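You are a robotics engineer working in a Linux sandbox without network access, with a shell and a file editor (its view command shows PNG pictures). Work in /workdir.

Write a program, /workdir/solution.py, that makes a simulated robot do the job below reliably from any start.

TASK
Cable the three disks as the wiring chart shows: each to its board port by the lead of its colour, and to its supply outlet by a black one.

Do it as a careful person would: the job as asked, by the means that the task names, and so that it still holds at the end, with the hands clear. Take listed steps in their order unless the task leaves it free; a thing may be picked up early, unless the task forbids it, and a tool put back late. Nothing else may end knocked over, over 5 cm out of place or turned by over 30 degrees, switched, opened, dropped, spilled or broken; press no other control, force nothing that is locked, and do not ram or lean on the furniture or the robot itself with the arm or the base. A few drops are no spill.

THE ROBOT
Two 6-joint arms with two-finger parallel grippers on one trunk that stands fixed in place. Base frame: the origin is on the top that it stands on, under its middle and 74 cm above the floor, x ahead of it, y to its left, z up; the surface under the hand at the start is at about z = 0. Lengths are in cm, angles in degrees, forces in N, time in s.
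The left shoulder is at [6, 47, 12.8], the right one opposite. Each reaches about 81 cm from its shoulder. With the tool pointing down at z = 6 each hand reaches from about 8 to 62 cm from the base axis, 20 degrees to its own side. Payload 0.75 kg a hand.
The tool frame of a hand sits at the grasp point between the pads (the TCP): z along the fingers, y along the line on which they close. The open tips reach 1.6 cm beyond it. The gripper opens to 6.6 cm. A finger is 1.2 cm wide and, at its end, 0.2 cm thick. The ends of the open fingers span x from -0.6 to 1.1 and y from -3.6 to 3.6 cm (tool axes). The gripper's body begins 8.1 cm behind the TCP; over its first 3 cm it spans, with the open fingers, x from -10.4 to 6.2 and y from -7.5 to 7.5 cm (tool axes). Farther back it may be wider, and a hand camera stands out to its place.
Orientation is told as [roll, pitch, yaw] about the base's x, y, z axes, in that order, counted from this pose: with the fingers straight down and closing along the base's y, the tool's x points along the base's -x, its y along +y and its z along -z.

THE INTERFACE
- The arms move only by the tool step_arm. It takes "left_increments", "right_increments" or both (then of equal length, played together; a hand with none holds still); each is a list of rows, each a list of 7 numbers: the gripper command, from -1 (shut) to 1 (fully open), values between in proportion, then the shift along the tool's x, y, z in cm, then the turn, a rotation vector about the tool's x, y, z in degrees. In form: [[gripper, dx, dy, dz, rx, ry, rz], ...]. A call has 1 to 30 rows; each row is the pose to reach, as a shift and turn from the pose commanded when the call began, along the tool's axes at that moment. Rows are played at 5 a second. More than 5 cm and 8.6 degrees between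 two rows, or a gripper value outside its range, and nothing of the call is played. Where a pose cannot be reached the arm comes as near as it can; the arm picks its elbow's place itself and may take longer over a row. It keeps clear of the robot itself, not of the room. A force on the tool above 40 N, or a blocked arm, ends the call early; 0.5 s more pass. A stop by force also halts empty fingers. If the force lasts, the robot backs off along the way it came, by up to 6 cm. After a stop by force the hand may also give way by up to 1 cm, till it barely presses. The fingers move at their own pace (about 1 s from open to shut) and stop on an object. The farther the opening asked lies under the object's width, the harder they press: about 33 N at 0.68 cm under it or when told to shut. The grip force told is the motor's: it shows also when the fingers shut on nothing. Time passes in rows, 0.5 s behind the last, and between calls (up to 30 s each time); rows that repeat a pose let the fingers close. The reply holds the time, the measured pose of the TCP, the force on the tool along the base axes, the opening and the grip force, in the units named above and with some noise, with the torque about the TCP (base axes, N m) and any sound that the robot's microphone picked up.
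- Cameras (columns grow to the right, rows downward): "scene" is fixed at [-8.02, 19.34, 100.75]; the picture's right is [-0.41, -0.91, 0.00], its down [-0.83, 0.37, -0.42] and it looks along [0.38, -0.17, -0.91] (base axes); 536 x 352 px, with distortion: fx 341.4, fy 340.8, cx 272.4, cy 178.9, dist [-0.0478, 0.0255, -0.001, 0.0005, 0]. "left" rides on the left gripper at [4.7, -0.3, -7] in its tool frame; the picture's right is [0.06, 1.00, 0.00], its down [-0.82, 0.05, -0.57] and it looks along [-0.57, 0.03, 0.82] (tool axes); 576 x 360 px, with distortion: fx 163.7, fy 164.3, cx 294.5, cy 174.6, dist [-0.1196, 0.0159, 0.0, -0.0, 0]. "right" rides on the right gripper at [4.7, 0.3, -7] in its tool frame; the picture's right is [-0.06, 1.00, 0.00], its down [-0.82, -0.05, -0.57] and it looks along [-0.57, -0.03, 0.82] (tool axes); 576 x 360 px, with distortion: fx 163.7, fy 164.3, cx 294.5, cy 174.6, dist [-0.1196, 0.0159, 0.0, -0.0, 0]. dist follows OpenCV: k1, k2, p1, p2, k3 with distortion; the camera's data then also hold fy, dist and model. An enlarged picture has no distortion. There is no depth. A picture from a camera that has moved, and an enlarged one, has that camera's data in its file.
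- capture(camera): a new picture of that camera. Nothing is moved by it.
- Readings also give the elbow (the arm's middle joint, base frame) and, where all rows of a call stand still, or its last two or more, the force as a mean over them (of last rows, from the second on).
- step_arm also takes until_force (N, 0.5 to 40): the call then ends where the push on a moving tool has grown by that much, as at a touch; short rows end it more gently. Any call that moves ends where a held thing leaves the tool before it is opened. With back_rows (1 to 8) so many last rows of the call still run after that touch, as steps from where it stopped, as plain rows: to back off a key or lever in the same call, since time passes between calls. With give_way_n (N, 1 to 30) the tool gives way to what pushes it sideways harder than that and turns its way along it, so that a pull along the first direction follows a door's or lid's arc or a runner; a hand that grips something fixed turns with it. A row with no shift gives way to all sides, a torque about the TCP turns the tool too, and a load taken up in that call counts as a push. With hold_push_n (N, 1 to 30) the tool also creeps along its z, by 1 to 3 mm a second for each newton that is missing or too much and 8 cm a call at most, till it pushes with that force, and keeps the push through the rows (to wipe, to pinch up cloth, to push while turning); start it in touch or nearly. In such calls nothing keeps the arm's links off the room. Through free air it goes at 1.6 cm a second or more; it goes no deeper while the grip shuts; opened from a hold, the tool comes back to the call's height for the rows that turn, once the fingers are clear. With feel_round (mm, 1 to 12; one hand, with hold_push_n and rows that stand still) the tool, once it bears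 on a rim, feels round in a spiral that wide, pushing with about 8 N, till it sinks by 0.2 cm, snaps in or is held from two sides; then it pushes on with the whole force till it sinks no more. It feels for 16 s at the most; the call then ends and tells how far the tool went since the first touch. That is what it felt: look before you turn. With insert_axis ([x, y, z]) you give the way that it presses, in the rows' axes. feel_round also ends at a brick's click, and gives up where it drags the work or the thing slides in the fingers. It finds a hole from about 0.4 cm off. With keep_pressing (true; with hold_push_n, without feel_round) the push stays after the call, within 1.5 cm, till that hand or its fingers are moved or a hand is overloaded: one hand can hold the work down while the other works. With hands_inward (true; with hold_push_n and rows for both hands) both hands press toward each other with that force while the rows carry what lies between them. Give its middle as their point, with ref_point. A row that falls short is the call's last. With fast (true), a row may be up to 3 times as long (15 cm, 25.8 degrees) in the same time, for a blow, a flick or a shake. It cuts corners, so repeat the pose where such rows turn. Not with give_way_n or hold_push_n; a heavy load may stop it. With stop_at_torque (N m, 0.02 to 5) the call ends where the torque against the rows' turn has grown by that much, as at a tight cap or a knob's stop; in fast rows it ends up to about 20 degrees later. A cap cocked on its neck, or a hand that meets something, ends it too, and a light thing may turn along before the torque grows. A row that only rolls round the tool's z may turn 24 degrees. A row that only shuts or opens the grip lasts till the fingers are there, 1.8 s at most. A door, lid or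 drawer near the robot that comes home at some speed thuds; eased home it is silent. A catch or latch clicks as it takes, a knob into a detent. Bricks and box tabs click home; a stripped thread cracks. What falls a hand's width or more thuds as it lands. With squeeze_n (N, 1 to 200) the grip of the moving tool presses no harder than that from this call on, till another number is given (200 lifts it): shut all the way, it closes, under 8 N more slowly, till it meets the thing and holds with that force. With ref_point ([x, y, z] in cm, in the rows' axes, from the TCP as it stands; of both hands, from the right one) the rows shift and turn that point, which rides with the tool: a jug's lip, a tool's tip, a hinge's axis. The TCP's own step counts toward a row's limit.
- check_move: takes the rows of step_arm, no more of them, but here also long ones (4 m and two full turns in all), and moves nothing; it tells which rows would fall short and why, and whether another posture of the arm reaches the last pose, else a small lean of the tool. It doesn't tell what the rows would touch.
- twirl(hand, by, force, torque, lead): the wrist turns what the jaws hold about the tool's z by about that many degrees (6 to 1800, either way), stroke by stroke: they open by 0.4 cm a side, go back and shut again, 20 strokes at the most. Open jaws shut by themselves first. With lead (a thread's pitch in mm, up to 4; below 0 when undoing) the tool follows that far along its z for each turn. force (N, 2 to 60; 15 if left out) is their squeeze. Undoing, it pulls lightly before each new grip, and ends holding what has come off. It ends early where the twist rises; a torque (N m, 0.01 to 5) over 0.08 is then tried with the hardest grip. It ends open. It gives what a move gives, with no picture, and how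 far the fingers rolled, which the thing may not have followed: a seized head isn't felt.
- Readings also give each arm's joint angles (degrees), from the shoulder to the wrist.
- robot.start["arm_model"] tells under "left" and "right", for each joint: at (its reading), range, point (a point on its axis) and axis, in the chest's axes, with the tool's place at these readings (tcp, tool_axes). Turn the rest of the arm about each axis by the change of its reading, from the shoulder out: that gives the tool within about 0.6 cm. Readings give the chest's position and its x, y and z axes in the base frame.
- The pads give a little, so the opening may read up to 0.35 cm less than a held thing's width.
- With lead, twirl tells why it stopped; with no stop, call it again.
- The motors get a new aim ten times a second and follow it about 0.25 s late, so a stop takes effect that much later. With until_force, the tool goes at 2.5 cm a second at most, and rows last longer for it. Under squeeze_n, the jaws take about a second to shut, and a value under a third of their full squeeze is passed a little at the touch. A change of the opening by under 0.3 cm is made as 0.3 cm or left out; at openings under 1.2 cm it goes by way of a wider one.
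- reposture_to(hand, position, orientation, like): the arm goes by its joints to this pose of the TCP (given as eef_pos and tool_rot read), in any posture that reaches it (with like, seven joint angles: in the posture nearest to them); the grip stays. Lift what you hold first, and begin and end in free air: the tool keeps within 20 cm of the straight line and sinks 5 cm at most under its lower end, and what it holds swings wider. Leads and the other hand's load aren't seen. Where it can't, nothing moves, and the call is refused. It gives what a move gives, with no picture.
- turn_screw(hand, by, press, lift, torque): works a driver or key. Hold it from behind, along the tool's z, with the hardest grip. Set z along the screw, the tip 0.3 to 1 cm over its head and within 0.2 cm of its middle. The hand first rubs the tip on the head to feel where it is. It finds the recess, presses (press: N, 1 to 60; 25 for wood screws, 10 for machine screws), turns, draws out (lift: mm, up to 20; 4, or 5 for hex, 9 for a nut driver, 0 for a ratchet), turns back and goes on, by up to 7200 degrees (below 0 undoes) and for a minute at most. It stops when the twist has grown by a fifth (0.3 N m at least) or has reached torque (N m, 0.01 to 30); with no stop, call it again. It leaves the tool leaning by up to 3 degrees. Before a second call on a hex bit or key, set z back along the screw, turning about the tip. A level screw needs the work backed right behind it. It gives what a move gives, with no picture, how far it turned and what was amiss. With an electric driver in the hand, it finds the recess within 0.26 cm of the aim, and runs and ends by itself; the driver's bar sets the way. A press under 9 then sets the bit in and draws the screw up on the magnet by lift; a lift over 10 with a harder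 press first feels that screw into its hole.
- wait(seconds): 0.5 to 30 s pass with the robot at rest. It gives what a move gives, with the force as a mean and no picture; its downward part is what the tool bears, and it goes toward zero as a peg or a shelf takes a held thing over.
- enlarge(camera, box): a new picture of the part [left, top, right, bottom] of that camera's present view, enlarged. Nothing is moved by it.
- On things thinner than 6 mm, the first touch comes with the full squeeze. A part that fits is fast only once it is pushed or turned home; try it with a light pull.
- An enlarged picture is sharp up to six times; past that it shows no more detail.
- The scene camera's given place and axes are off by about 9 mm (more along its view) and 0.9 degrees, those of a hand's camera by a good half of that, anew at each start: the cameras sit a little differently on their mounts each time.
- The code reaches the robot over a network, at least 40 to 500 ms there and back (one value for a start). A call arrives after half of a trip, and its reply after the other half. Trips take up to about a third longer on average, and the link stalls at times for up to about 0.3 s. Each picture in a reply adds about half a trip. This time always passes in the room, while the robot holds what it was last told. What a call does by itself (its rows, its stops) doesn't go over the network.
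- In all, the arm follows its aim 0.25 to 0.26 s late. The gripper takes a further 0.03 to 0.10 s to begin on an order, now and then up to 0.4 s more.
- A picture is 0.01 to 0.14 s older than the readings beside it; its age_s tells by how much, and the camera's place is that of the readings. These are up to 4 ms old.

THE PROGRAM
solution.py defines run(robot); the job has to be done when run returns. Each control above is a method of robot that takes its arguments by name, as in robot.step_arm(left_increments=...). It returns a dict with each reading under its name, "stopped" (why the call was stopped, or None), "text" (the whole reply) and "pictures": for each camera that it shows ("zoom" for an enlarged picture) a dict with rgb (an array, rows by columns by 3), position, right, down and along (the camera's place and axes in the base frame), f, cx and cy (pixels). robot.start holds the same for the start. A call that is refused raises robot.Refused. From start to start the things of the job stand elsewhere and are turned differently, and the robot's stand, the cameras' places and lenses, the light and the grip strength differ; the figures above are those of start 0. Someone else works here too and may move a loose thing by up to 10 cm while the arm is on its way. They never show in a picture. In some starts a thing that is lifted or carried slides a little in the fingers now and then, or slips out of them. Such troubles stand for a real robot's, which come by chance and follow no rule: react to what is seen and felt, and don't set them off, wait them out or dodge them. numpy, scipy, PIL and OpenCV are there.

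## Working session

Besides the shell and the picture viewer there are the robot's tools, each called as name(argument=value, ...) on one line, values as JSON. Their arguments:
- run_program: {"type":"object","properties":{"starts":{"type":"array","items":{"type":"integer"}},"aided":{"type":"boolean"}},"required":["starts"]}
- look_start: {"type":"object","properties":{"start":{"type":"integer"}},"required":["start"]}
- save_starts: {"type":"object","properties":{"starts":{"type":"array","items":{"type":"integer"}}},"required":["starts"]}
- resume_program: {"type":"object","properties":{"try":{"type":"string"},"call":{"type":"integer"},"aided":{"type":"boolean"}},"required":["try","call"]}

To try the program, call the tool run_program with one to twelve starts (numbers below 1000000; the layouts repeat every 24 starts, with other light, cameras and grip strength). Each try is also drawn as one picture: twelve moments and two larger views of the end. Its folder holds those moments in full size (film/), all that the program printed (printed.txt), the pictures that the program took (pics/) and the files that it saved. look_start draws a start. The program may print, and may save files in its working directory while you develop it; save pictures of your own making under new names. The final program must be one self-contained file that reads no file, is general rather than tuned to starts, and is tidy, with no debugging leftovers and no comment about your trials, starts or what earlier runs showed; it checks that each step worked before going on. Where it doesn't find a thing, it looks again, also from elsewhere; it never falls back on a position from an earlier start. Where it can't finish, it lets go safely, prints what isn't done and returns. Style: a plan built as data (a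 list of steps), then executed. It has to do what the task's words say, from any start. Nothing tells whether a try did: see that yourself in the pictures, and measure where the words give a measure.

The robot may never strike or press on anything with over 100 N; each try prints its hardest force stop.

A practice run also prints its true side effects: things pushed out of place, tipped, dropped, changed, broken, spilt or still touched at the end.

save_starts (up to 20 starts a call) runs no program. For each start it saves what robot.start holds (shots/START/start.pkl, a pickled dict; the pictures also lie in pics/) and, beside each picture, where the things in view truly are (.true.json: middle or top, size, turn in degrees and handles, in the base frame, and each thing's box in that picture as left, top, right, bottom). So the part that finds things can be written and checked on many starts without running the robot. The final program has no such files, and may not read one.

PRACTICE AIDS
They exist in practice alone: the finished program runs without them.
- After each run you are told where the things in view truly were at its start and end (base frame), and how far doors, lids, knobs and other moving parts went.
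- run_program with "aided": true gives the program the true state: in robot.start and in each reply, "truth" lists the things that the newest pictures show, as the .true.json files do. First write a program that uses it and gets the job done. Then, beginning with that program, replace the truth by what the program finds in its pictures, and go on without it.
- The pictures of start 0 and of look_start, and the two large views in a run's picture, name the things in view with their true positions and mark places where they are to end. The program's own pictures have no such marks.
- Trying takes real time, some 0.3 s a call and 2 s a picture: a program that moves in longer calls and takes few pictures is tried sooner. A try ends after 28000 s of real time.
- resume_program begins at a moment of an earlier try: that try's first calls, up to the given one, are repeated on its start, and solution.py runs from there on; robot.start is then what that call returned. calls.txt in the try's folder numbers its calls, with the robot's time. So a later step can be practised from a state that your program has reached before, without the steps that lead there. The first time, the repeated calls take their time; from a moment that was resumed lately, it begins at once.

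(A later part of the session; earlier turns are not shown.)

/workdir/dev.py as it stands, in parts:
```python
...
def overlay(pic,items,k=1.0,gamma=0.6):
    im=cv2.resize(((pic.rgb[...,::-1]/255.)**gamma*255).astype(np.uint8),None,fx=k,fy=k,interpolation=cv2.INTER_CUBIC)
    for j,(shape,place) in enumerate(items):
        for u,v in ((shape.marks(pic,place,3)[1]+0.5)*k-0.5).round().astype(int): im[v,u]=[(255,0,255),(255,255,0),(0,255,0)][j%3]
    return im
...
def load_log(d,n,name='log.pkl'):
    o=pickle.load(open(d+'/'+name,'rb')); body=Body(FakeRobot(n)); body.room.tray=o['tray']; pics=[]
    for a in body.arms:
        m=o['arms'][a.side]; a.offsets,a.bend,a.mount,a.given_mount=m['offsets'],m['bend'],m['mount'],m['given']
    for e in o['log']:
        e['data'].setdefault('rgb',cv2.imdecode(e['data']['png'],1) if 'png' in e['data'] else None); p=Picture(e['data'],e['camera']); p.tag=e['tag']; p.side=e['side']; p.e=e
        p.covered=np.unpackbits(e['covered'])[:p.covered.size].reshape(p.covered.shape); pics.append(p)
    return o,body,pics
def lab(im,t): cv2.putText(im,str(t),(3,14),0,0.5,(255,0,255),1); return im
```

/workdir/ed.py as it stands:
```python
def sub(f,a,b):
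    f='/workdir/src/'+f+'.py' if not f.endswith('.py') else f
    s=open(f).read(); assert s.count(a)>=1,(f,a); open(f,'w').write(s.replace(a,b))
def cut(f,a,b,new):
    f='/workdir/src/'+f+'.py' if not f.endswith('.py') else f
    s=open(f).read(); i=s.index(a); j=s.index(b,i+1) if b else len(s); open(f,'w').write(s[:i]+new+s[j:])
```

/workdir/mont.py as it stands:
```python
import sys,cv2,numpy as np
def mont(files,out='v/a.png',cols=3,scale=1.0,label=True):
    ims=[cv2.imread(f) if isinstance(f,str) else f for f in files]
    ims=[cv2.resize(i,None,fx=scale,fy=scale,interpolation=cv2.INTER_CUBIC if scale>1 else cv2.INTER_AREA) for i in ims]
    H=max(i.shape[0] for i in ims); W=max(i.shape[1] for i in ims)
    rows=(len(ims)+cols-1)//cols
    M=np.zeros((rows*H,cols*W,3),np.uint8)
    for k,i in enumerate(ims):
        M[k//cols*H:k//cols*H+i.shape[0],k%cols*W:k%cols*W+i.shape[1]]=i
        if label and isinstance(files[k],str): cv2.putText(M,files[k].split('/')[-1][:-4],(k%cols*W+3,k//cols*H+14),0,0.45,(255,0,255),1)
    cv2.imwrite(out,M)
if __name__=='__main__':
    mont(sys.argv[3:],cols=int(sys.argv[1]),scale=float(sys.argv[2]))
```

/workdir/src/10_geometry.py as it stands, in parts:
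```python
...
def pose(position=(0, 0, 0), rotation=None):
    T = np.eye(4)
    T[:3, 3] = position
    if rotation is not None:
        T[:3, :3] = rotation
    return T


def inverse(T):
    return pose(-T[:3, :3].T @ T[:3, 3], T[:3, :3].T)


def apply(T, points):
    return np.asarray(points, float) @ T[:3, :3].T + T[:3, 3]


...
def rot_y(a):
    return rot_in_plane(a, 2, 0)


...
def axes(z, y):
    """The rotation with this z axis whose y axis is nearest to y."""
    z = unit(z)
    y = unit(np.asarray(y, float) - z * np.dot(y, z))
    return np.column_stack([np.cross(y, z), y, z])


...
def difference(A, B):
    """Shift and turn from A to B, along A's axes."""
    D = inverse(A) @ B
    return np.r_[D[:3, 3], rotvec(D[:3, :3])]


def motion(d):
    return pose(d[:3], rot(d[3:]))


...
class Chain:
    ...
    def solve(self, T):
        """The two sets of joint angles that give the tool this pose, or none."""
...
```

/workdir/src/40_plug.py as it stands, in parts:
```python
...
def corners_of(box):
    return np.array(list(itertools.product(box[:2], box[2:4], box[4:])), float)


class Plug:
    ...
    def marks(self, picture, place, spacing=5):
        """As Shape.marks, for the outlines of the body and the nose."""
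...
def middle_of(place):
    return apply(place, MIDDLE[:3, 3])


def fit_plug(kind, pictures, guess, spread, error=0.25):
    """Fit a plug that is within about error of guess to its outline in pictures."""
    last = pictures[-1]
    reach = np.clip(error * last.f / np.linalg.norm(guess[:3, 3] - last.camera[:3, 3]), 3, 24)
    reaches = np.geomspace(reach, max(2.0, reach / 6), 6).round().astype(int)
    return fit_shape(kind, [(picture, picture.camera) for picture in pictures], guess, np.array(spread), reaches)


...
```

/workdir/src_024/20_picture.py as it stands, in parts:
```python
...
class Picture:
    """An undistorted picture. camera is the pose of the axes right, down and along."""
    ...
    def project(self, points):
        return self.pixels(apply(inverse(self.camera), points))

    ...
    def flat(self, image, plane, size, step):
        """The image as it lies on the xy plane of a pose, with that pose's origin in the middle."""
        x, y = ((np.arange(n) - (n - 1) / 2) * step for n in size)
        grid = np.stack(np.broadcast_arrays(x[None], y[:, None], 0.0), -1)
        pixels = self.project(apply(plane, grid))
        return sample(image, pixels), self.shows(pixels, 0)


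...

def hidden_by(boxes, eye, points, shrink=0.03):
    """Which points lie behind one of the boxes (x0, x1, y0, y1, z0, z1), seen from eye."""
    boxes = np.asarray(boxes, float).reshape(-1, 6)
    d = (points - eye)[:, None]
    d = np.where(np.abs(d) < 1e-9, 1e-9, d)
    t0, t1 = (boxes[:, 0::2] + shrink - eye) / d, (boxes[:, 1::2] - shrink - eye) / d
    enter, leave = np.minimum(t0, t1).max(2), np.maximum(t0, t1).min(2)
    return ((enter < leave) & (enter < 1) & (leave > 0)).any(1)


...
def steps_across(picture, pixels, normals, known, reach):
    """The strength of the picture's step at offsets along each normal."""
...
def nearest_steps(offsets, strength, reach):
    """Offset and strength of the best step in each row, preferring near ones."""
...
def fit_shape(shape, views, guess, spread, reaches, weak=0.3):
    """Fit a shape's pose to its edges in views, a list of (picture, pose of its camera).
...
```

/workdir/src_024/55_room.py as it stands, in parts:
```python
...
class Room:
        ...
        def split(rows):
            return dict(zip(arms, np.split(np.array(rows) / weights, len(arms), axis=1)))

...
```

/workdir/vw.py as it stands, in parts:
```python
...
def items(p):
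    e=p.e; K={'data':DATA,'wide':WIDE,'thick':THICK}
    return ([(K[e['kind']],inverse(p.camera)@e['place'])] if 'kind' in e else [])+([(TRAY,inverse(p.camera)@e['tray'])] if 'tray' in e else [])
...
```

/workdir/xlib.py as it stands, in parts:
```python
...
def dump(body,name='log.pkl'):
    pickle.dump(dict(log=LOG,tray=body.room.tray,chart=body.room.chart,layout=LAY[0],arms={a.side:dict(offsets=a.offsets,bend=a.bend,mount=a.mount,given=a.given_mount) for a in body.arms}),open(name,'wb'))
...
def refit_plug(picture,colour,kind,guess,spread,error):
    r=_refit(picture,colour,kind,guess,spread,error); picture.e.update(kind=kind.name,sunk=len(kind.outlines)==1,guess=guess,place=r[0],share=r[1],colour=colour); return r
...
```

View /workdir/v/a.png

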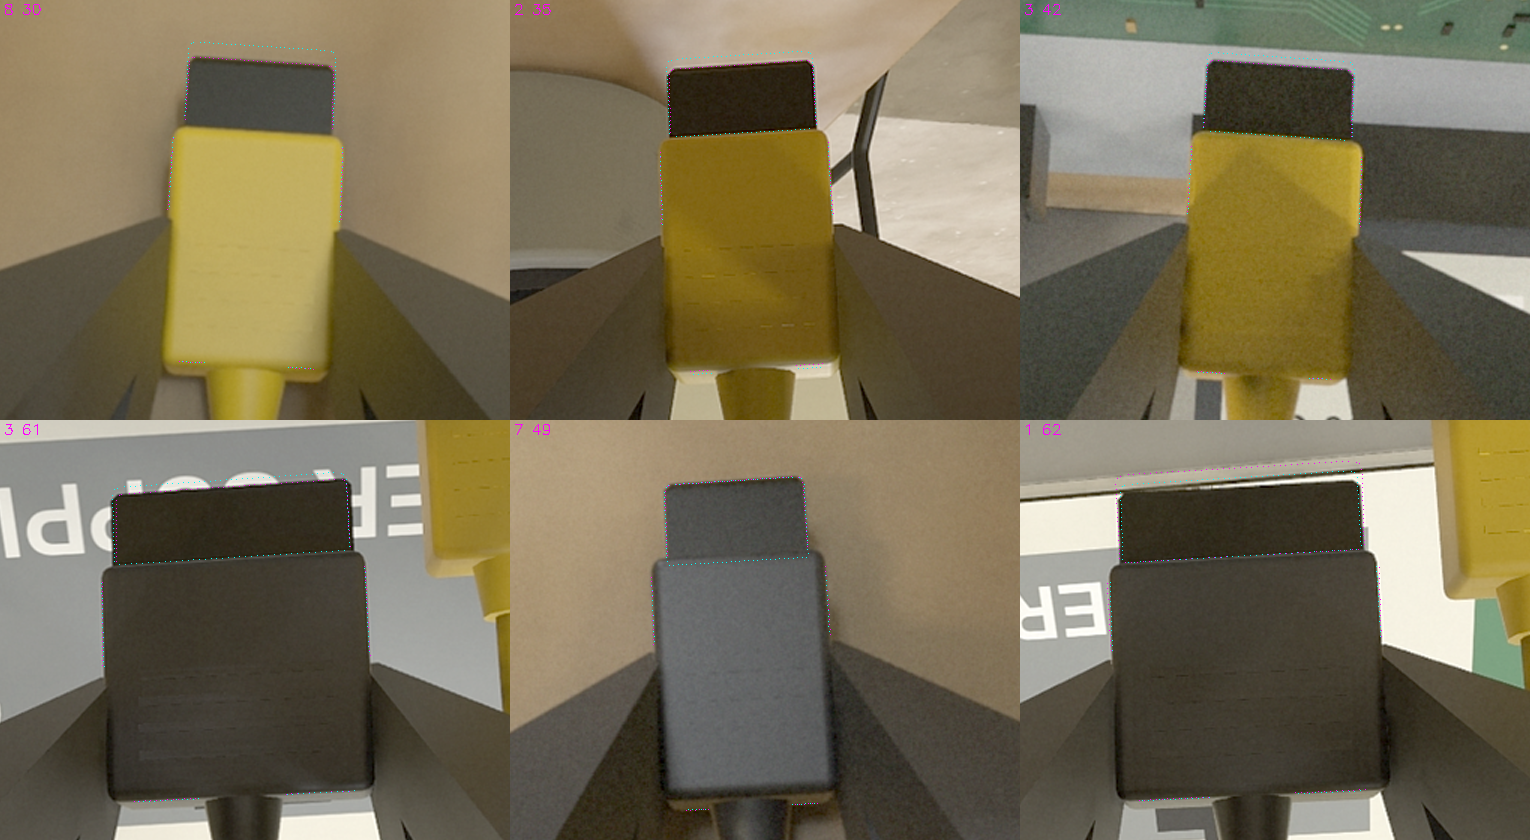

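```bash
cd /workdir && export OMP_NUM_THREADS=1 && cat > t19.py <<'E'
from dev import *
K={'data':DATA,'wide':WIDE,'thick':THICK}
D=[]
for d in sorted(glob.glob('runs/02[345]_start*')):
    n=int(d.split('start')[1])
    try: o,body,pics=load_log(d,n)
    except Exception as x: print(d,x); continue
    for i,p in enumerate(pics):
        e=p.e
        if 'kind' in e and 'hand' in e and not e['sunk']:
            loc=inverse(e['hand'])@e['place']
            if np.linalg.norm(middle_of(loc)-(0.5,0,1.8))<1.6 and e['width']<2.6 and e['share']>0.45 and loc[2,2]>0:
                D.append(dict(name=f'{d[5:8]}/{n}/{i}',pic=dict(rgb=p.rgb,f=p.f,cx=p.centre[0],cy=p.centre[1]),covered=p.covered,camera=p.camera,hand=e['hand'],guess=e['guess'],place=e['place'],kind=e['kind'],colour=e.get('colour'),tag=e['tag'],table=middle_of(e['place'])[2]<1.2,side=e['side']))
print(len(D),sum(d['table'] for d in D)); pickle.dump(D,open('held.pkl','wb'))
E
python3 t19.py; cat > t20.py <<'E'
from dev import *
K={'data':DATA,'wide':WIDE,'thick':THICK}
D=pickle.load(open('held.pkl','rb'))
def pic(d):
    p=Picture(d['pic'],d['camera']); p.covered=d['covered']; return p
def slant(d,T): L=inverse(d['hand'])@T; return math.atan2(L[0,2],L[2,2])/DEG
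if __name__=='__main__':
  ims=[]
  for d in D:
    if d['table']:
        p=pic(d); kind=K[d['kind']]
        T,sh=fit_shape(kind,[(p,p.camera)],d['guess'],np.array([0.3,0.2,0.3,3*DEG,0.01*DEG,2*DEG]),(12,9,6,5,4,3,2,2))
        pts,px,nr,kn,ix=kind.marks(p,inverse(p.camera)@T); off,st=nearest_steps(*steps_across(p,px,nr,kn,4),4)
        c=(p.project(apply(T,[0,0,-1.5]))); off=off*np.sign(((px-c)*nr).sum(1))
        groups={'tip':pts[:,2]>-0.02,'noseside':(pts[:,2]<-0.1)&(pts[:,2]>-0.75),'shoulder':(pts[:,2]<-0.78)&(pts[:,2]>-0.86),'side':(pts[:,2]<-0.95)&(pts[:,2]>-2.7),'back':pts[:,2]<-2.95}
        print(d['name'],d['kind'],f"{slant(d,d['guess']):.0f} {slant(d,d['place']):.0f} {sh:.2f}",difference(d['guess'],T)[:3],' '.join(f"{k}:{np.median(off[m&(st>0.3)]):.1f}" for k,m in groups.items() if (m&(st>.3)).any()))
        im,_=p.flat(p.rgb.astype(np.float32),T@pose((kind.thickness/2,0,-3),axes((-1,0,0),(0,0,-1))),(200,80),0.01)
        im=np.ascontiguousarray(((im[...,::-1]/255)**.6*255).astype(np.uint8)); im[40,::4]=(255,0,255); ims.append(lab(im,d['name']))
  mont(ims,cols=7)
E
python3 t20.py
```

```text
runs/023_start0 [Errno 2] No such file or directory: 'runs/023_start0/log.pkl'
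runs/023_start9 [Errno 2] No such file or directory: 'runs/023_start9/log.pkl'Traceback (most recent call last):
  File "/workdir/t19.py", line 10, in <module>
    if 'kind' in e and 'hand' in e and not e['sunk']:
                                           ~^^^^^^^^
KeyError: 'sunk'
Traceback (most recent call last):
  File "/workdir/t20.py", line 3, in <module>
    D=pickle.load(open('held.pkl','rb'))
                  ~~~~^^^^^^^^^^^^^^^^^
FileNotFoundError: [Errno 2] No such file or directory: 'held.pkl'
```

View /workdir/v/a.png

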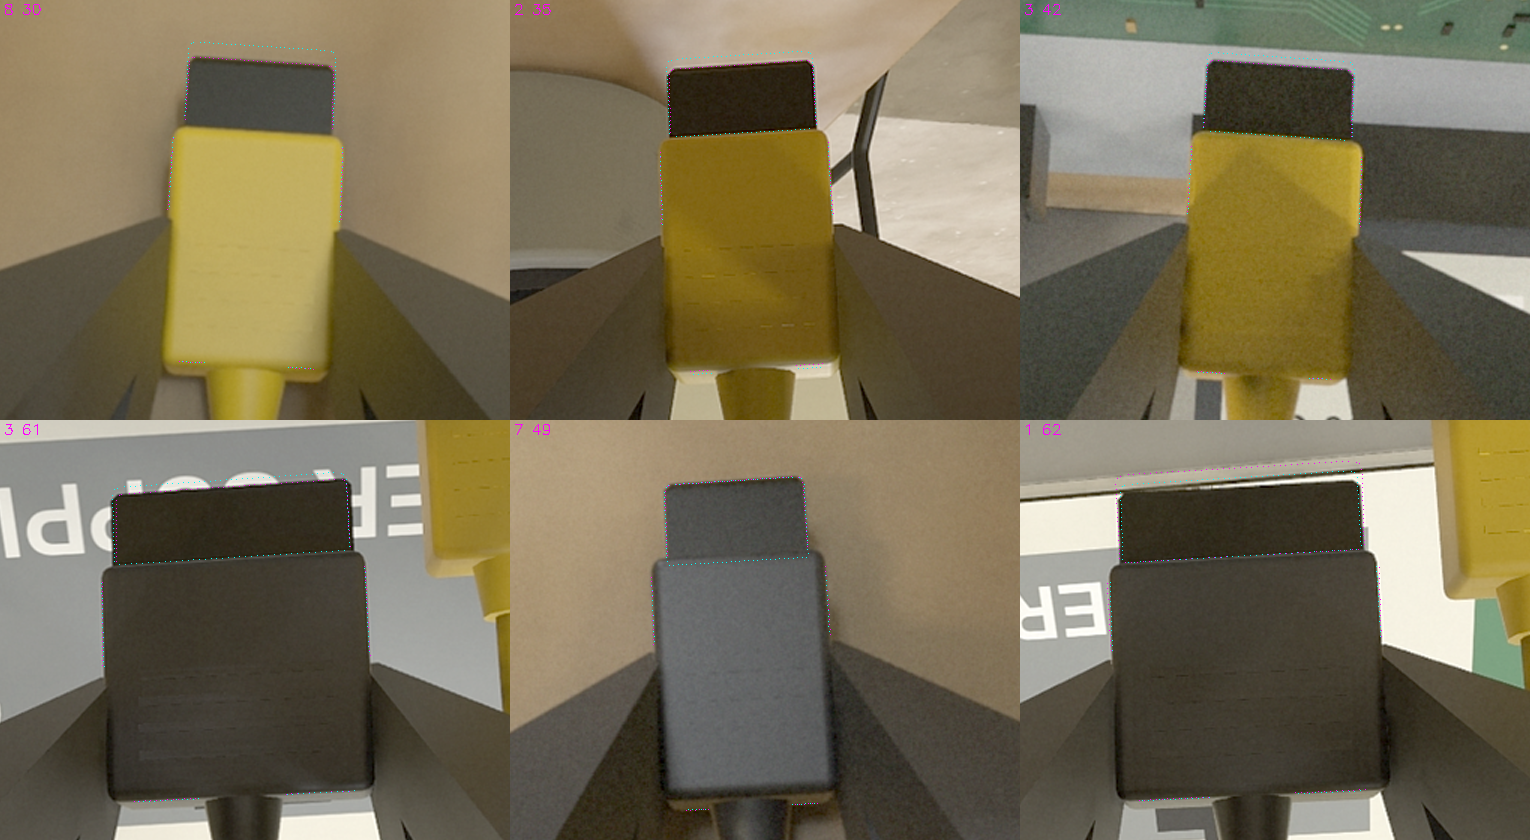

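```bash
cd /workdir && export OMP_NUM_THREADS=1 && sed -i "s/runs\/02\[345\]_start/runs\/025_start/" t19.py && python3 t19.py && python3 t20.py
```

```text
143 16
025/1/31 data 50 49 0.90 [-0.02  0.01  0.04] tip:0.1 noseside:-0.0 shoulder:0.3 side:0.6 back:-0.1
025/1/51 thick 50 50 1.00 [ 0.02  0.01 -0.05] tip:0.1 noseside:0.1 shoulder:-0.1 side:-0.1 back:0.0
025/12/30 data 50 51 0.86 [-0.   -0.    0.02] tip:0.1 noseside:-0.0 shoulder:3.9 side:0.4 back:-0.4
025/12/58 thick 46 46 0.88 [-0.02  0.03  0.02] tip:0.1 noseside:-0.1 side:-0.2 back:0.3
025/2/30 data 50 49 0.97 [0.   0.   0.08] tip:0.0 noseside:-0.1 side:0.4 back:-0.1
025/3/32 data 50 49 0.99 [-0.02  0.    0.06] tip:-0.0 noseside:-0.0 shoulder:0.1 side:0.4 back:-0.0
025/3/50 thick 50 52 0.84 [-0.04  0.01  0.02] tip:0.3 noseside:0.2 shoulder:-1.1 side:-0.3 back:-0.0
025/4/30 data 50 51 1.00 [0.02 0.01 0.02] tip:0.0 noseside:0.1 shoulder:-0.4 side:0.3 back:-0.5
025/4/49 thick 50 50 1.00 [-0.04 -0.   -0.06] tip:-0.0 noseside:0.4 shoulder:0.2 side:-0.1 back:0.0
025/6/30 data 50 49 0.98 [-0.02  0.    0.11] tip:0.1 noseside:-0.2 side:0.2 back:0.0
025/6/51 data 58 55 0.61 [-0.04  0.11  0.14] tip:-2.1 noseside:-0.0 shoulder:1.1 side:-0.1 back:-2.0
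025/6/76 wide 50 40 0.76 [ 0.02 -0.    0.03] tip:-0.0 noseside:2.0 side:0.0 back:-0.1
025/7/32 data 50 49 0.78 [-0.02 -0.    0.05] tip:0.0 noseside:-0.1 shoulder:1.2 side:0.2 back:0.0
025/7/49 thick 50 42 0.84 [ 0.06  0.01 -0.04] tip:0.1 noseside:-0.1 shoulder:2.3 side:-0.2 back:0.3
025/8/30 data 50 37 0.98 [-0.    0.    0.05] tip:0.0 noseside:-0.2 side:0.6 back:-0.1
025/8/59 thick 50 50 1.00 [ 0.05  0.03 -0.04] tip:0.0 noseside:0.5 shoulder:-0.0 side:-0.1 back:-0.1
```

View /workdir/v/a.png

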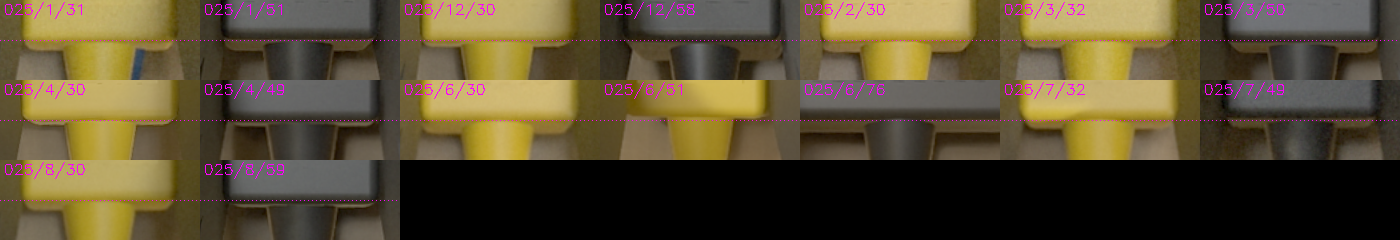

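```bash
cd /workdir && export OMP_NUM_THREADS=1 && python3 - <<'E'
from ed import *
sub('20_picture','shrink=0.03','shrink=0.045')
E
python3 t20.py; cat > t21.py <<'E'
from t20 import *
import collections
R=collections.defaultdict(list)
for d in D:
    p=pic(d); kind=K[d['kind']]
    g=d['guess']; g=g@pose(PADS)@pose(rotation=rot_y((50-slant(d,g))*DEG*(not d['table'])))@pose(-PADS)
    T,sh=refit_plug(p,d['colour'] or 'yellow',kind,g,HELD_SPREAD,0.9)
    R[d['name'].split('/')[1]].append(f"{d['name'].split('/')[2]}{d['side'][0]}{d['kind'][0]}{'T' if d['table'] else ''}:{slant(d,d['place']):.0f}>{slant(d,T):.0f}({sh:.2f})")
for k,v in R.items(): print(k,' '.join(v))
E
python3 t21.py
```

```text
025/1/31 data 50 49 0.89 [-0.02  0.01  0.04] tip:0.1 noseside:-0.1 shoulder:-0.5 side:0.6 back:-0.2
025/1/51 thick 50 50 1.00 [ 0.02  0.01 -0.05] tip:0.1 noseside:0.1 shoulder:-0.1 side:-0.1 back:0.0
025/12/30 data 50 51 0.86 [-0.   -0.    0.02] tip:0.1 noseside:-0.0 shoulder:3.9 side:0.4 back:-0.4
025/12/58 thick 46 46 0.95 [-0.04  0.02  0.03] tip:0.0 noseside:-0.1 shoulder:0.2 side:-0.3 back:0.8
025/2/30 data 50 49 0.99 [0.   0.   0.09] tip:-0.0 noseside:-0.0 shoulder:0.1 side:0.4 back:-0.1
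025/3/32 data 50 49 0.99 [-0.02  0.    0.06] tip:-0.0 noseside:-0.0 shoulder:0.1 side:0.4 back:-0.0
025/3/50 thick 50 52 0.84 [-0.04  0.01  0.02] tip:0.3 noseside:0.2 shoulder:-1.1 side:-0.3 back:-0.0
025/4/30 data 50 51 1.00 [0.02 0.01 0.02] tip:0.0 noseside:0.1 shoulder:-0.4 side:0.3 back:-0.5
025/4/49 thick 50 50 1.00 [-0.04 -0.   -0.06] tip:-0.0 noseside:0.4 shoulder:0.2 side:-0.1 back:0.0
025/6/30 data 50 49 0.89 [-0.02  0.    0.11] tip:0.0 noseside:-0.2 shoulder:0.9 side:0.2 back:0.0
025/6/51 data 58 55 0.61 [-0.04  0.11  0.14] tip:-2.1 noseside:-0.1 shoulder:1.0 side:-0.1 back:-4.2
025/6/76 wide 50 40 0.58 [ 0.02 -0.    0.03] tip:-0.0 noseside:2.0 shoulder:3.0 side:0.0 back:-0.1
025/7/32 data 50 49 0.79 [-0.02 -0.    0.05] tip:0.0 noseside:-0.2 shoulder:1.2 side:0.2 back:0.0
025/7/49 thick 50 42 0.85 [ 0.06  0.01 -0.05] tip:0.1 noseside:-0.1 shoulder:2.3 side:-0.2 back:0.3
025/8/30 data 50 37 0.99 [-0.    0.    0.05] tip:0.0 noseside:-0.2 shoulder:-0.0 side:0.6 back:-0.1
025/8/59 thick 50 50 1.00 [ 0.05  0.03 -0.04] tip:0.0 noseside:0.5 shoulder:-0.0 side:-0.1 back:-0.1
1 31ldT:49>43(0.89) 36rd:48>43(0.90) 37rd:50>44(0.99) 40ld:40>43(0.91) 43ld:36>32(0.91) 44ld:36>36(0.73) 45ld:35>36(0.72) 46ld:35>35(0.74) 47ld:34>35(0.76) 48ld:34>34(0.73) 51rtT:50>50(1.00) 52rt:49>45(0.93) 61rw:50>42(0.78) 62rw:61>41(0.83) 64rw:61>41(0.83) 66rw:73>39(0.83) 67rw:73>39(0.80) 80rw:42>43(0.87) 81rw:42>43(0.85) 88rt:52>44(0.98) 89rt:53>44(0.92)
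12 30ldT:51>43(0.97) 35rd:51>51(0.47) 36rd:53>52(0.84) 41rd:52>50(0.53) 42ld:47>43(0.90) 43rd:47>46(0.70) 44ld:48>43(0.95) 45rd:35>64(0.57) 46ld:48>43(0.91) 47rd:35>49(0.56) 48ld:50>43(0.87) 49rd:24>48(0.64) 50ld:50>43(0.88) 51rd:12>49(0.64) 52ld:51>43(0.88) 58rtT:46>45(0.96) 59rt:47>44(0.96) 68rw:49>39(0.89) 69rw:50>42(0.90)
2 30ldT:49>43(0.93) 35rd:37>40(0.93) 36ld:49>43(0.92) 39rd:49>40(0.84) 41rd:48>40(0.89) 42rd:36>40(0.91) 44rd:37>40(0.91) 45rd:36>40(0.90) 48rd:24>46(0.61) 49rd:19>62(0.68) 50rd:19>62(0.68) 51rd:19>61(0.68)
3 32ldT:49>42(0.90) 38rd:49>49(0.99) 39rd:50>50(0.97) 42ld:40>42(1.00) 44ld:40>42(0.99) 45ld:40>42(0.98) 50rtT:52>52(0.99) 51rt:49>40(0.78) 60rw:51>41(0.78) 61rw:42>43(0.87) 63rw:42>43(0.86) 66rw:42>43(0.82) 73rt:48>48(0.96) 74rt:49>43(0.88)
4 30ldT:51>43(0.96) 39rd:48>48(0.98) 40rd:47>47(0.95) 43ld:46>46(0.99) 49rtT:50>50(1.00) 54lw:49>42(0.82) 55lw:48>42(0.91) 58rt:46>46(0.94) 59rt:47>47(0.89)
6 30ldT:49>49(0.99) 51rdT:55>55(0.63) 56ld:49>49(0.92) 57ld:52>50(0.98) 60rd:65>64(0.77) 62rd:64>53(0.70) 63rd:61>53(0.75) 68rd:56>58(0.91) 76rwT:40>40(0.70) 82lt:51>46(0.68) 83rw:40>42(0.78) 86rw:38>50(0.65) 87lt:50>43(0.86) 88rw:37>50(0.64) 89lt:50>43(0.83) 90rw:37>50(0.65) 91lt:50>43(0.84) 92rw:33>50(0.65) 93lt:50>43(0.86) 94rw:36>50(0.64) 95lt:50>43(0.86) 96rw:36>32(0.72) 97lt:50>43(0.86)
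7 32ldT:49>48(1.00) 40rd:44>43(0.91) 41rd:45>42(0.99) 44ld:48>41(0.98) 49rtT:42>48(0.85) 50rt:42>62(0.92) 61rw:51>40(0.87) 62rw:40>39(0.85) 64rw:40>39(0.85) 66rw:39>49(0.86) 72rt:53>44(0.98) 73rt:41>45(1.00) 75rt:42>45(0.96) 76rt:55>46(0.83) 78rt:42>45(0.84) 79rt:45>47(0.76)
8 30ldT:37>42(0.91) 36rd:38>44(0.91) 37ld:51>43(0.92) 39ld:62>44(0.98) 40rd:48>46(0.95) 41ld:50>42(0.93) 43ld:51>42(0.92) 44rd:51>46(0.99) 45ld:41>43(0.99) 47ld:42>43(0.98) 48rd:50>45(0.98) 49ld:43>43(1.00) 53rd:51>44(0.91) 59rtT:50>50(1.00) 60rt:49>49(0.80) 72rw:50>38(0.86) 73rw:47>38(0.76) 75rw:45>51(0.89) 83rt:58>58(0.99) 84rt:67>52(0.91) 86rt:52>52(0.90) 87rt:55>52(0.84) 90rt:66>52(0.89) 92rt:67>52(0.89) 93rt:77>52(0.91) 94rt:76>52(0.88) 95rt:76>47(0.79) 103rt:49>49(1.00) 104rt:50>42(0.91)
```

```bash
cd /workdir && export OMP_NUM_THREADS=1 && cat > t22.py <<'E'
from t20 import *
ims=[]
for d in D:
    if d['table'] and d['name'][4:] in ('12/30','8/30','6/76','7/49','3/50','2/30'):
        p=pic(d); kind=K[d['kind']]
        T,sh=fit_shape(kind,[(p,p.camera)],d['guess'],np.array([0.3,0.2,0.3,3*DEG,0.01*DEG,2*DEG]),(12,9,6,5,4,3,2,2))
        c=(p.project(apply(T,[0,0,-1.5]))*2.2).astype(int)
        ims.append(lab(overlay(p,[(kind,inverse(p.camera)@T)],2.2,0.55)[max(c[1]-290,0):c[1]+270,c[0]-(210 if d['kind']=='wide' else 140):c[0]+50].copy(),d['name']))
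mont(ims,cols=6)
E
python3 t22.py
```

```text
(no output)
```

View /workdir/v/a.png

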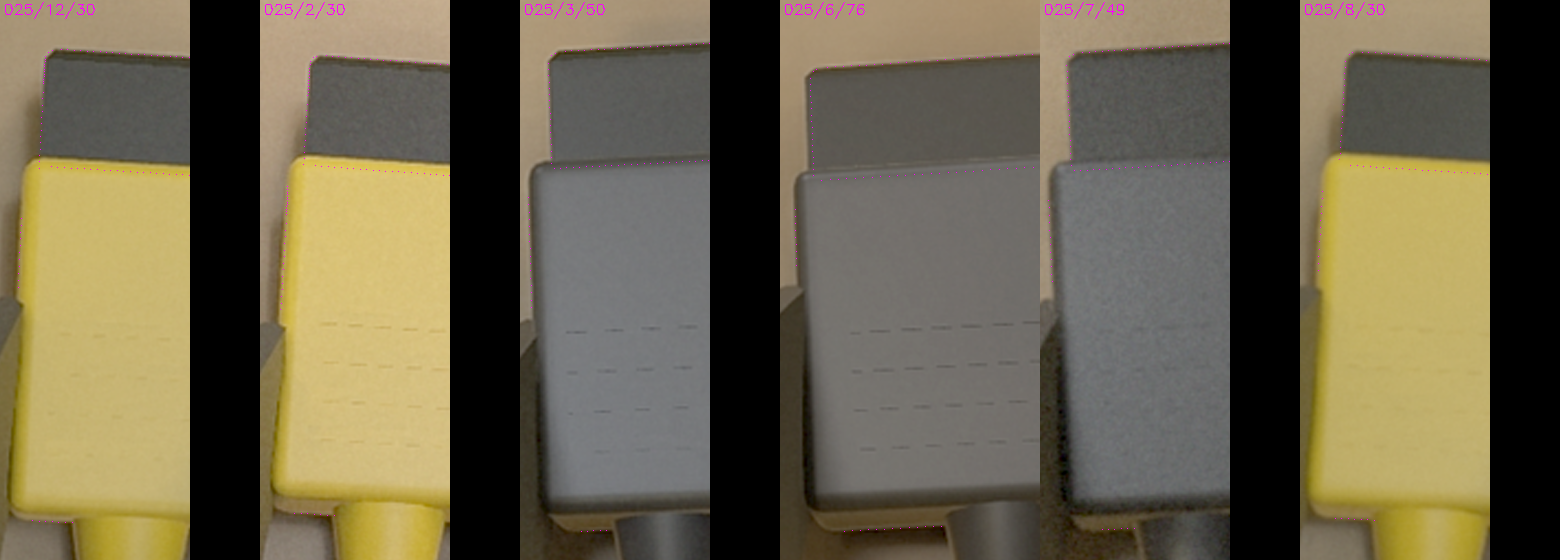

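```bash
cd /workdir && export OMP_NUM_THREADS=1 && cat > t23.py <<'E'
from dev import *
K={'data':DATA,'wide':WIDE,'thick':THICK}
rows={k:[] for k in K}
for d in sorted(glob.glob('runs/025_start*')):
    n=int(d.split('start')[1]); o,body,pics=load_log(d,n)
    for i,p in enumerate(pics):
        e=p.e
        if 'kind' in e and not e['sunk'] and middle_of(e['place'])[2]<1.2 and e['share']>0.55:
            kind=K[e['kind']]; T=e['place']; g=T@MIDDLE; g[:3,:3]=axes(T[:3,2]*(1,1,0),T[:3,1]*(1,1,0)); g=g@inverse(MIDDLE)
            T,sh=fit_shape(kind,[(p,p.camera)],g,np.array([0.3,0.2,0.3,3*DEG,0.01*DEG,0.01*DEG]),(6,5,4,3,2,2))
            eye=apply(inverse(T),p.camera[:3,3])
            # profiles on the face plane
            im,_=p.flat(p.root,T@pose((kind.thickness/2,0,-1.5),axes((-1,0,0),(0,0,-1))),(301,401),0.01)
            w=int(kind.width*50); 
            rows[e['kind']].append((f'{n}/{i}',eye,im))
            def peak(prof,c,r): 
                s=np.linalg.norm(prof[2:]-prof[:-2],axis=1); s=ndimage.gaussian_filter1d(s,0.7); k=c-r+s[c-r-1:c+r].argmax(); a,b,cc=s[k-2:k+1]; return k+0.5*(a-cc)/(a-2*b+cc)
            mid=im[:,120:180].mean(1); tip=peak(mid,55,14); shl=peak(mid,130,9)
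            bk=peak(np.concatenate([im[:,150-w+18:150-42],im[:,150+42:150+w-18]],1).mean(1),358,12)
            sd=im[150:180].mean(0); ns=im[80:115].mean(0); nw=int(kind.nose_width*50)
            W=peak(sd,150+w,7)-peak(sd,150-w,7); NW=peak(ns,150+nw,7)-peak(ns,150-nw,7)
            print(e['kind'],f'{n}/{i}',eye.round(1),f'tip {tip:.1f} shoulder {shl:.1f} back {bk:.1f} | nose {shl-tip:.1f} W {W:.1f} NW {NW:.1f} height {T[2,3]:.2f}')
pickle.dump(rows,open('v/rows.pkl','wb'))
E
python3 t23.py | sort -k1,1 -s
```

```text
data 1/28 [15.9 -0.1 -9. ] tip 60.5 shoulder 125.3 back 346.4 | nose 64.8 W 159.6 NW 137.9 height 0.62
data 1/29 [15.9 -0.1 -9. ] tip 60.5 shoulder 125.2 back 348.0 | nose 64.7 W 159.3 NW 137.8 height 0.65
data 1/30 [11.9  0.1 -6. ] tip 59.5 shoulder 125.5 back 365.0 | nose 66.0 W 159.2 NW 137.8 height 0.62
data 1/31 [10.7 -0.  -4.2] tip 57.2 shoulder 125.8 back 357.3 | nose 68.5 W 160.3 NW 138.3 height 0.57
data 12/28 [16.3 -0.8 -8.5] tip 59.7 shoulder 125.6 back 367.7 | nose 65.8 W 159.7 NW 138.5 height 0.32
data 12/29 [11.8 -0.5 -5.3] tip 58.6 shoulder 126.0 back 362.1 | nose 67.3 W 159.2 NW 138.3 height 0.36
data 12/30 [10.5 -0.7 -3.7] tip 56.4 shoulder 126.1 back 354.1 | nose 69.7 W 159.2 NW 138.3 height 0.36
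data 2/28 [14.6 -1.4 -8.6] tip 60.9 shoulder 125.5 back 348.5 | nose 64.6 W 161.5 NW 138.4 height 0.53
data 2/29 [10.5 -0.5 -5.4] tip 59.7 shoulder 125.9 back 364.7 | nose 66.2 W 158.8 NW 138.0 height 0.46
data 2/30 [ 9.1 -0.6 -4.3] tip 58.9 shoulder 126.0 back 359.5 | nose 67.1 W 158.9 NW 138.0 height 0.46
data 3/30 [14.4 -0.5 -8.5] tip 61.0 shoulder 125.1 back 348.8 | nose 64.1 W 158.6 NW 137.8 height 0.33
data 3/31 [10.5 -0.4 -5.3] tip 59.5 shoulder 125.4 back 364.0 | nose 65.9 W 158.0 NW 137.7 height 0.34
data 3/32 [ 9.1 -0.4 -3.8] tip 57.8 shoulder 125.6 back 355.5 | nose 67.8 W 158.7 NW 138.0 height 0.32
data 4/28 [13.2 -0.3 -8.1] tip 61.2 shoulder 126.0 back 348.7 | nose 64.8 W 159.0 NW 138.4 height 0.36
data 4/29 [ 9.2  0.3 -4.8] tip 59.9 shoulder 126.1 back 362.0 | nose 66.3 W 158.4 NW 138.0 height 0.39
data 4/30 [ 7.7  0.2 -3.4] tip 58.3 shoulder 126.2 back 353.2 | nose 68.0 W 158.5 NW 137.9 height 0.40
data 6/28 [14.7 -0.7 -9.2] tip 61.7 shoulder 124.5 back 348.8 | nose 62.8 W 159.4 NW 137.1 height 0.33
data 6/29 [10.6 -0.4 -6. ] tip 60.6 shoulder 124.8 back 368.1 | nose 64.2 W 158.9 NW 137.0 height 0.29
data 6/30 [ 9.1 -0.5 -4.6] tip 59.4 shoulder 125.1 back 361.7 | nose 65.7 W 158.8 NW 137.5 height 0.24
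data 6/50 [10.8 -0.  -4.6] tip 67.6 shoulder 136.8 back 355.2 | nose 69.2 W 157.9 NW 140.7 height 1.00
data 6/51 [ 9.7 -0.2 -2.4] tip 66.7 shoulder 133.7 back 349.2 | nose 67.0 W 158.6 NW 137.2 height 0.78
data 7/30 [14.7 -0.1 -8.5] tip 60.6 shoulder 124.7 back 348.7 | nose 64.1 W 158.8 NW 137.7 height 0.30
data 7/31 [10.6  0.1 -5.4] tip 59.5 shoulder 124.9 back 364.7 | nose 65.4 W 158.5 NW 137.7 height 0.32
data 7/32 [ 9.1  0.  -4.1] tip 58.2 shoulder 125.0 back 357.6 | nose 66.9 W 158.4 NW 137.6 height 0.36
data 8/28 [14.9 -0.1 -8.7] tip 60.8 shoulder 124.2 back 347.5 | nose 63.4 W 158.6 NW 136.9 height 0.46
data 8/29 [10.7  0.  -5.7] tip 60.0 shoulder 124.5 back 365.9 | nose 64.5 W 158.9 NW 137.0 height 0.44
data 8/30 [ 9.4 -0.2 -4.2] tip 67.6 shoulder 134.0 back 365.1 | nose 66.4 W 158.6 NW 136.6 height 0.49
thick 1/49 [14.6 -0.2 -8.4] tip 61.1 shoulder 128.0 back 347.4 | nose 66.9 W 158.9 NW 130.0 height 0.50
thick 1/50 [10.3 -0.3 -5.4] tip 60.1 shoulder 134.4 back 353.0 | nose 74.3 W 158.0 NW 129.0 height 0.59
thick 1/51 [ 9.  -0.3 -4.1] tip 58.9 shoulder 134.9 back 361.8 | nose 76.0 W 157.3 NW 128.5 height 0.62
thick 12/56 [ 14.9   0.9 -10. ] tip 62.8 shoulder 128.9 back 350.7 | nose 66.1 W 159.2 NW 129.9 height 0.50
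thick 12/57 [11.9  0.8 -6.7] tip 60.7 shoulder 128.1 back 348.2 | nose 67.3 W 158.3 NW 129.8 height 0.55
thick 12/58 [10.2  1.  -5.3] tip 60.0 shoulder 127.4 back 352.8 | nose 67.4 W 154.8 NW 129.1 height 0.61
thick 3/48 [15.5  0.8 -8.6] tip 60.8 shoulder 134.8 back 347.9 | nose 74.0 W 159.1 NW 129.8 height 0.37
thick 3/49 [11.2  0.5 -5.5] tip 59.8 shoulder 129.8 back 351.5 | nose 70.0 W 157.2 NW 128.4 height 0.54
thick 3/50 [ 9.9  0.5 -4.2] tip 57.9 shoulder 134.8 back 361.1 | nose 76.9 W 157.3 NW 128.7 height 0.51
thick 4/46 [15.7  0.5 -8. ] tip 59.9 shoulder 133.1 back 272.1 | nose 73.2 W 157.3 NW 128.4 height 0.70
thick 4/47 [15.7  0.5 -8. ] tip 60.0 shoulder 126.9 back 366.6 | nose 66.9 W 157.0 NW 128.4 height 0.69
thick 4/48 [12.4  0.4 -4.9] tip 57.8 shoulder 132.0 back 350.9 | nose 74.2 W 157.2 NW 128.5 height 0.65
thick 4/49 [10.6  0.3 -3.4] tip 56.4 shoulder 131.3 back 354.0 | nose 74.9 W 157.4 NW 128.8 height 0.65
thick 7/47 [14.3  0.3 -8.3] tip 61.5 shoulder 127.4 back 344.9 | nose 66.0 W 158.6 NW 128.6 height 0.33
thick 7/48 [10.5  0.3 -5. ] tip 59.6 shoulder 131.8 back 353.8 | nose 72.3 W 158.3 NW 129.0 height 0.39
thick 7/49 [ 8.8  0.  -3.9] tip 58.6 shoulder 131.4 back 359.4 | nose 72.8 W 157.1 NW 127.9 height 0.46
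thick 8/56 [15.1  0.3 -8.7] tip 61.3 shoulder 127.5 back 356.6 | nose 66.3 W 159.3 NW 130.0 height 0.17
thick 8/57 [15.1  0.3 -8.7] tip 61.3 shoulder 131.9 back 351.8 | nose 70.6 W 159.4 NW 129.9 height 0.16
thick 8/58 [10.9  0.2 -4. ] tip 57.3 shoulder 131.1 back 351.1 | nose 73.8 W 158.1 NW 129.1 height 0.31
thick 8/59 [ 9.3  0.2 -3.2] tip 56.9 shoulder 130.7 back 352.7 | nose 73.8 W 157.2 NW 128.4 height 0.35
wide 6/73 [14.8  0.  -9.4] tip 61.6 shoulder 125.7 back 347.5 | nose 64.1 W 248.0 NW 228.3 height 0.05
wide 6/74 [14.8  0.  -9.4] tip 61.7 shoulder 125.3 back 347.6 | nose 63.7 W 247.9 NW 228.2 height 0.05
wide 6/75 [11.   0.1 -6.4] tip 60.7 shoulder 126.0 back 371.9 | nose 65.3 W 247.3 NW 227.3 height 0.10
wide 6/76 [ 9.3 -0.1 -4.8] tip 59.6 shoulder 130.1 back 362.4 | nose 70.5 W 246.6 NW 226.6 height 0.14
```

```bash
cd /workdir && export OMP_NUM_THREADS=1 && cat > t24.py <<'E'
from dev import *
K={'data':DATA,'wide':WIDE,'thick':THICK}
out=[]
for d in sorted(glob.glob('runs/025_start*')):
    n=int(d.split('start')[1]); o,body,pics=load_log(d,n)
    for i,p in enumerate(pics):
        if p.tag=='take' and 'kind' not in p.e:
            q=next((q for q in pics[i:i+7] if 'kind' in q.e),None)
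            if q is None or q.e['share']<0.6: continue
            T=q.e['place']; eye=apply(inverse(T),p.camera[:3,3]); kind=K[q.e['kind']]
            T2,sh=fit_plug(kind,[p],T,(0.3,0.3,0.3,2*DEG,2*DEG,2*DEG),0.4)
            az=abs(math.atan2(eye[1],eye[0]))/DEG; el=math.atan2(-eye[2],math.hypot(*eye[:2]))/DEG
            c=(p.project(apply(T2,[0,0,-1.3]))*3).astype(int)
            im=overlay(p,[(kind,inverse(p.camera)@T2)],3,0.55)[max(c[1]-150,0):c[1]+150,max(c[0]-130,0):c[0]+130].copy()
            if im.size and sh>0.4: out.append((min(az,180-az)-abs(el)*0.3,lab(im,f'{n}/{i} az{az:.0f} el{el:.0f}')))
out.sort(key=lambda o:-o[0]); mont([o[1] for o in out[:12]],cols=6)
E
python3 t24.py
```

```text
(no output)
```

View /workdir/v/a.png

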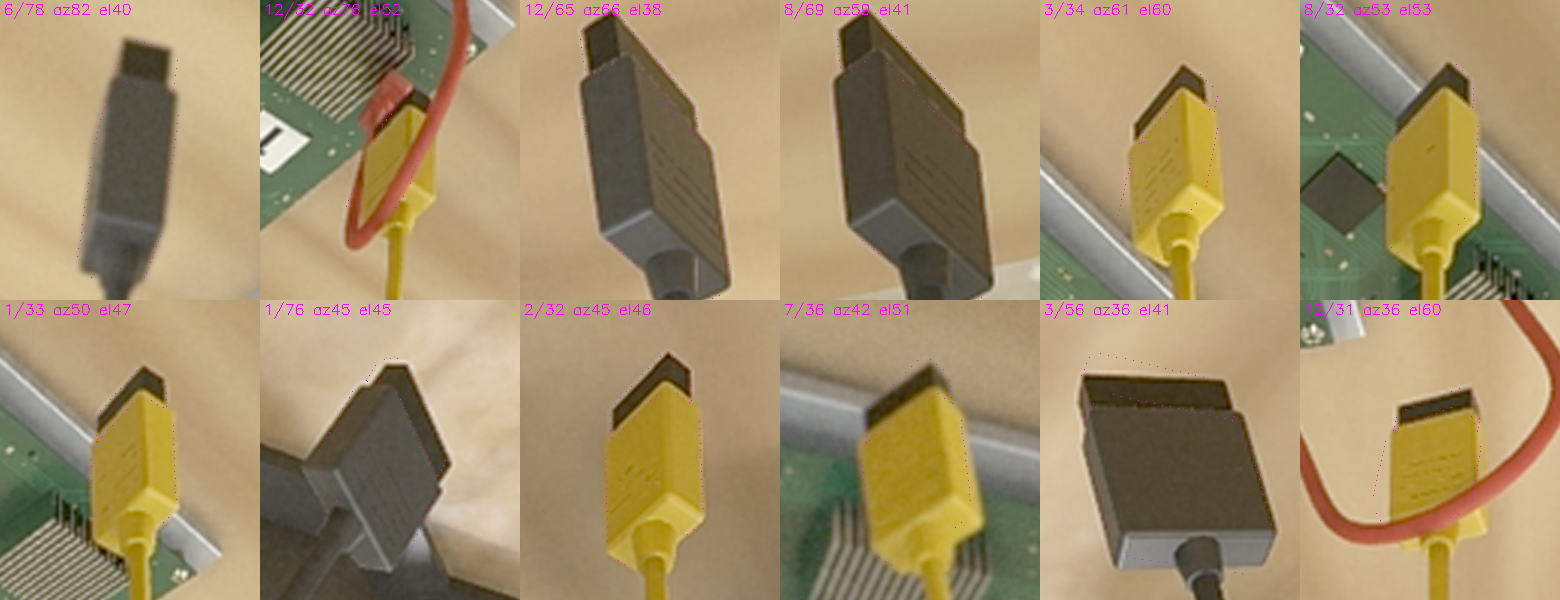

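```bash
cd /workdir && export OMP_NUM_THREADS=1 && cat > t25.py <<'E'
import dev
from dev import *
K={'data':DATA,'wide':WIDE,'thick':THICK}
def make(name,th,w,nt,nw,NOSE,LEN,R,bz,bx):
    k=copy.copy(K[name]); x,y,nx,ny=th/2,w/2,nt/2,nw/2
    k.body=corners_of((R-x,x-R,R-y,y-R,R-LEN,-NOSE-R))
    k.nose=np.vstack([corners_of((-nx,nx,-ny,ny,-NOSE,-bz)),corners_of((bx-nx,nx-bx,bx-ny,ny-bx,-bz,0))])
    k.boxes=[(-x,x,-y,y,-LEN,-NOSE),(bx-nx,nx-bx,bx-ny,ny-bx,-NOSE-0.1,0),(-0.35,0.35,-0.4,0.4,-LEN-1.5,0.1-LEN)]
    k.outlines=[(k.body,R),(k.nose,0.0)]; return k
S={k:[] for k in K}
for d in sorted(glob.glob('runs/025_start*')):
    n=int(d.split('start')[1]); o,body,pics=load_log(d,n)
    for i,p in enumerate(pics):
        e=p.e
        if 'kind' in e and not e['sunk'] and middle_of(e['place'])[2]<1.2 and e['share']>0.55 and (n,i) not in((6,50),(6,51)):
            T=e['guess'] if i==30 and n==8 else e['place']; g=T@MIDDLE; g[:3,:3]=axes(T[:3,2]*(1,1,0),T[:3,1]*(1,1,0)); g=g@inverse(MIDDLE)
            S[e['kind']].append([p,g,np.array([0.3,0.2,0.3,3*DEG,0.5*DEG,0.5*DEG]),f'{n}/{i}'])
        if p.tag=='take' and 'kind' not in e:
            q=next((q for q in pics[i:i+7] if 'kind' in q.e),None)
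            if q is None or q.e['share']<0.6: continue
            kind=K[q.e['kind']]; sp=np.array([0.5,0.5,0.5,5*DEG,5*DEG,5*DEG])
            T2,sh=max((fit_plug(kind,[p],q.e['place']@MIDDLE@motion(np.r_[0,0,0,a,0,c]*DEG)@inverse(MIDDLE),sp,0.4) for a in (-6,0,6) for c in (-10,0,10)),key=lambda f:f[1])
            if sh>0.75: S[q.e['kind']].append([p,T2,sp,f'{n}/{i}h'])
for name,x0,free in (('data',[0.8,1.6,0.56,1.4,0.72,3.0,0.1,0.06,0.06],(0,2,3,4,5,6,7,8)),('thick',[1.1,1.6,0.84,1.3,0.72,3.0,0.1,0.06,0.06],(0,2,3,4,5,6)),('wide',[0.8,2.5,0.56,2.3,0.72,3.0,0.1,0.06,0.06],(0,2,3,4,5,6))):
    x=np.array(x0); V=S[name]; print(name,len(V),sum(v[3][-1]=='h' for v in V))
    for it in range(5):
        k=make(name,*x); H=np.diag(1/np.full(len(free),0.05)**2); g=H@(np.array(x0)-x)[list(free)]; tot=[]
        for v in V:
            p,T,sp,_=v; T,sh=fit_shape(k,[(p,p.camera)],T,sp,(6,4,3),weak=0.8); v[1]=T if v[3][-1]=='h' else v[1]
            pl=inverse(p.camera)@T; pts,px,nr,kn,ix=k.marks(p,pl); off,st=nearest_steps(*steps_across(p,px,nr,kn,4),6); ok=st>1.0
            def dist(k2,pl2):
                _,px2,nr2,_,_=k2.marks(p,pl2,2); dd=np.linalg.norm(px[:,None]-px2[None],axis=2)+20*(1-np.abs(nr@nr2.T)); j=dd.argmin(1)
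                return ((px2[j]-px)*nr2[j]).sum(1)*np.sign((nr*nr2[j]).sum(1))
            J=np.column_stack([dist(make(name,*(x+0.004*np.eye(9)[j])),pl)/0.004 for j in free]+[dist(k,pl@motion(0.002*np.eye(6)[j]))/0.002 for j in range(6)])
            J=np.clip(J,-300,300); w=ok/(1+(off/0.8)**2)/1.5**2; A=J.T@(J*w[:,None]); b=J.T@(w*off); m=len(free); A[m:,m:]+=np.diag(1/sp**2)
            Ai=np.linalg.inv(A[m:,m:]); H+=A[:m,:m]-A[:m,m:]@Ai@A[m:,:m]; g+=b[:m]-A[:m,m:]@Ai@b[m:]; tot.append(sh)
        x[list(free)]+=np.linalg.solve(H,g); print('  ',np.round(x,3).tolist(),round(np.mean(tot),3))
    print('  sd',np.sqrt(np.diag(np.linalg.inv(H))).round(3).tolist())
E
python3 t25.py
```

```text
data 37 12
   [0.801, 1.6, 0.562, 1.394, 0.735, 2.987, 0.067, 0.082, 0.067] 0.929
   [0.802, 1.6, 0.552, 1.395, 0.74, 2.988, 0.063, 0.086, 0.069] 0.921
   [0.804, 1.6, 0.542, 1.395, 0.741, 2.989, 0.067, 0.087, 0.068] 0.921
   [0.805, 1.6, 0.533, 1.395, 0.741, 2.989, 0.07, 0.088, 0.067] 0.925
   [0.804, 1.6, 0.528, 1.395, 0.742, 2.99, 0.07, 0.088, 0.067] 0.927
  sd [0.015, 0.016, 0.004, 0.009, 0.008, 0.013, 0.007, 0.008]
thick 22 2
   [1.072, 1.6, 0.844, 1.303, 0.726, 3.008, 0.107, 0.06, 0.06] 0.727
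   [1.072, 1.6, 0.824, 1.308, 0.749, 3.018, 0.09, 0.06, 0.06] 0.738
   [1.07, 1.6, 0.821, 1.309, 0.757, 3.02, 0.085, 0.06, 0.06] 0.736
   [1.066, 1.6, 0.821, 1.309, 0.761, 3.02, 0.084, 0.06, 0.06] 0.735
   [1.065, 1.6, 0.82, 1.309, 0.764, 3.021, 0.083, 0.06, 0.06] 0.733
  sd [0.009, 0.013, 0.003, 0.007, 0.007, 0.005]
wide 19 15
   [0.815, 2.5, 0.535, 2.307, 0.72, 3.009, 0.095, 0.06, 0.06] 0.843
   [0.821, 2.5, 0.527, 2.308, 0.72, 3.011, 0.094, 0.06, 0.06] 0.865
   [0.824, 2.5, 0.522, 2.309, 0.724, 3.013, 0.089, 0.06, 0.06] 0.87
   [0.826, 2.5, 0.522, 2.31, 0.726, 3.014, 0.087, 0.06, 0.06] 0.875
   [0.825, 2.5, 0.521, 2.311, 0.725, 3.015, 0.089, 0.06, 0.06] 0.877
  sd [0.01, 0.02, 0.004, 0.013, 0.01, 0.009]
```

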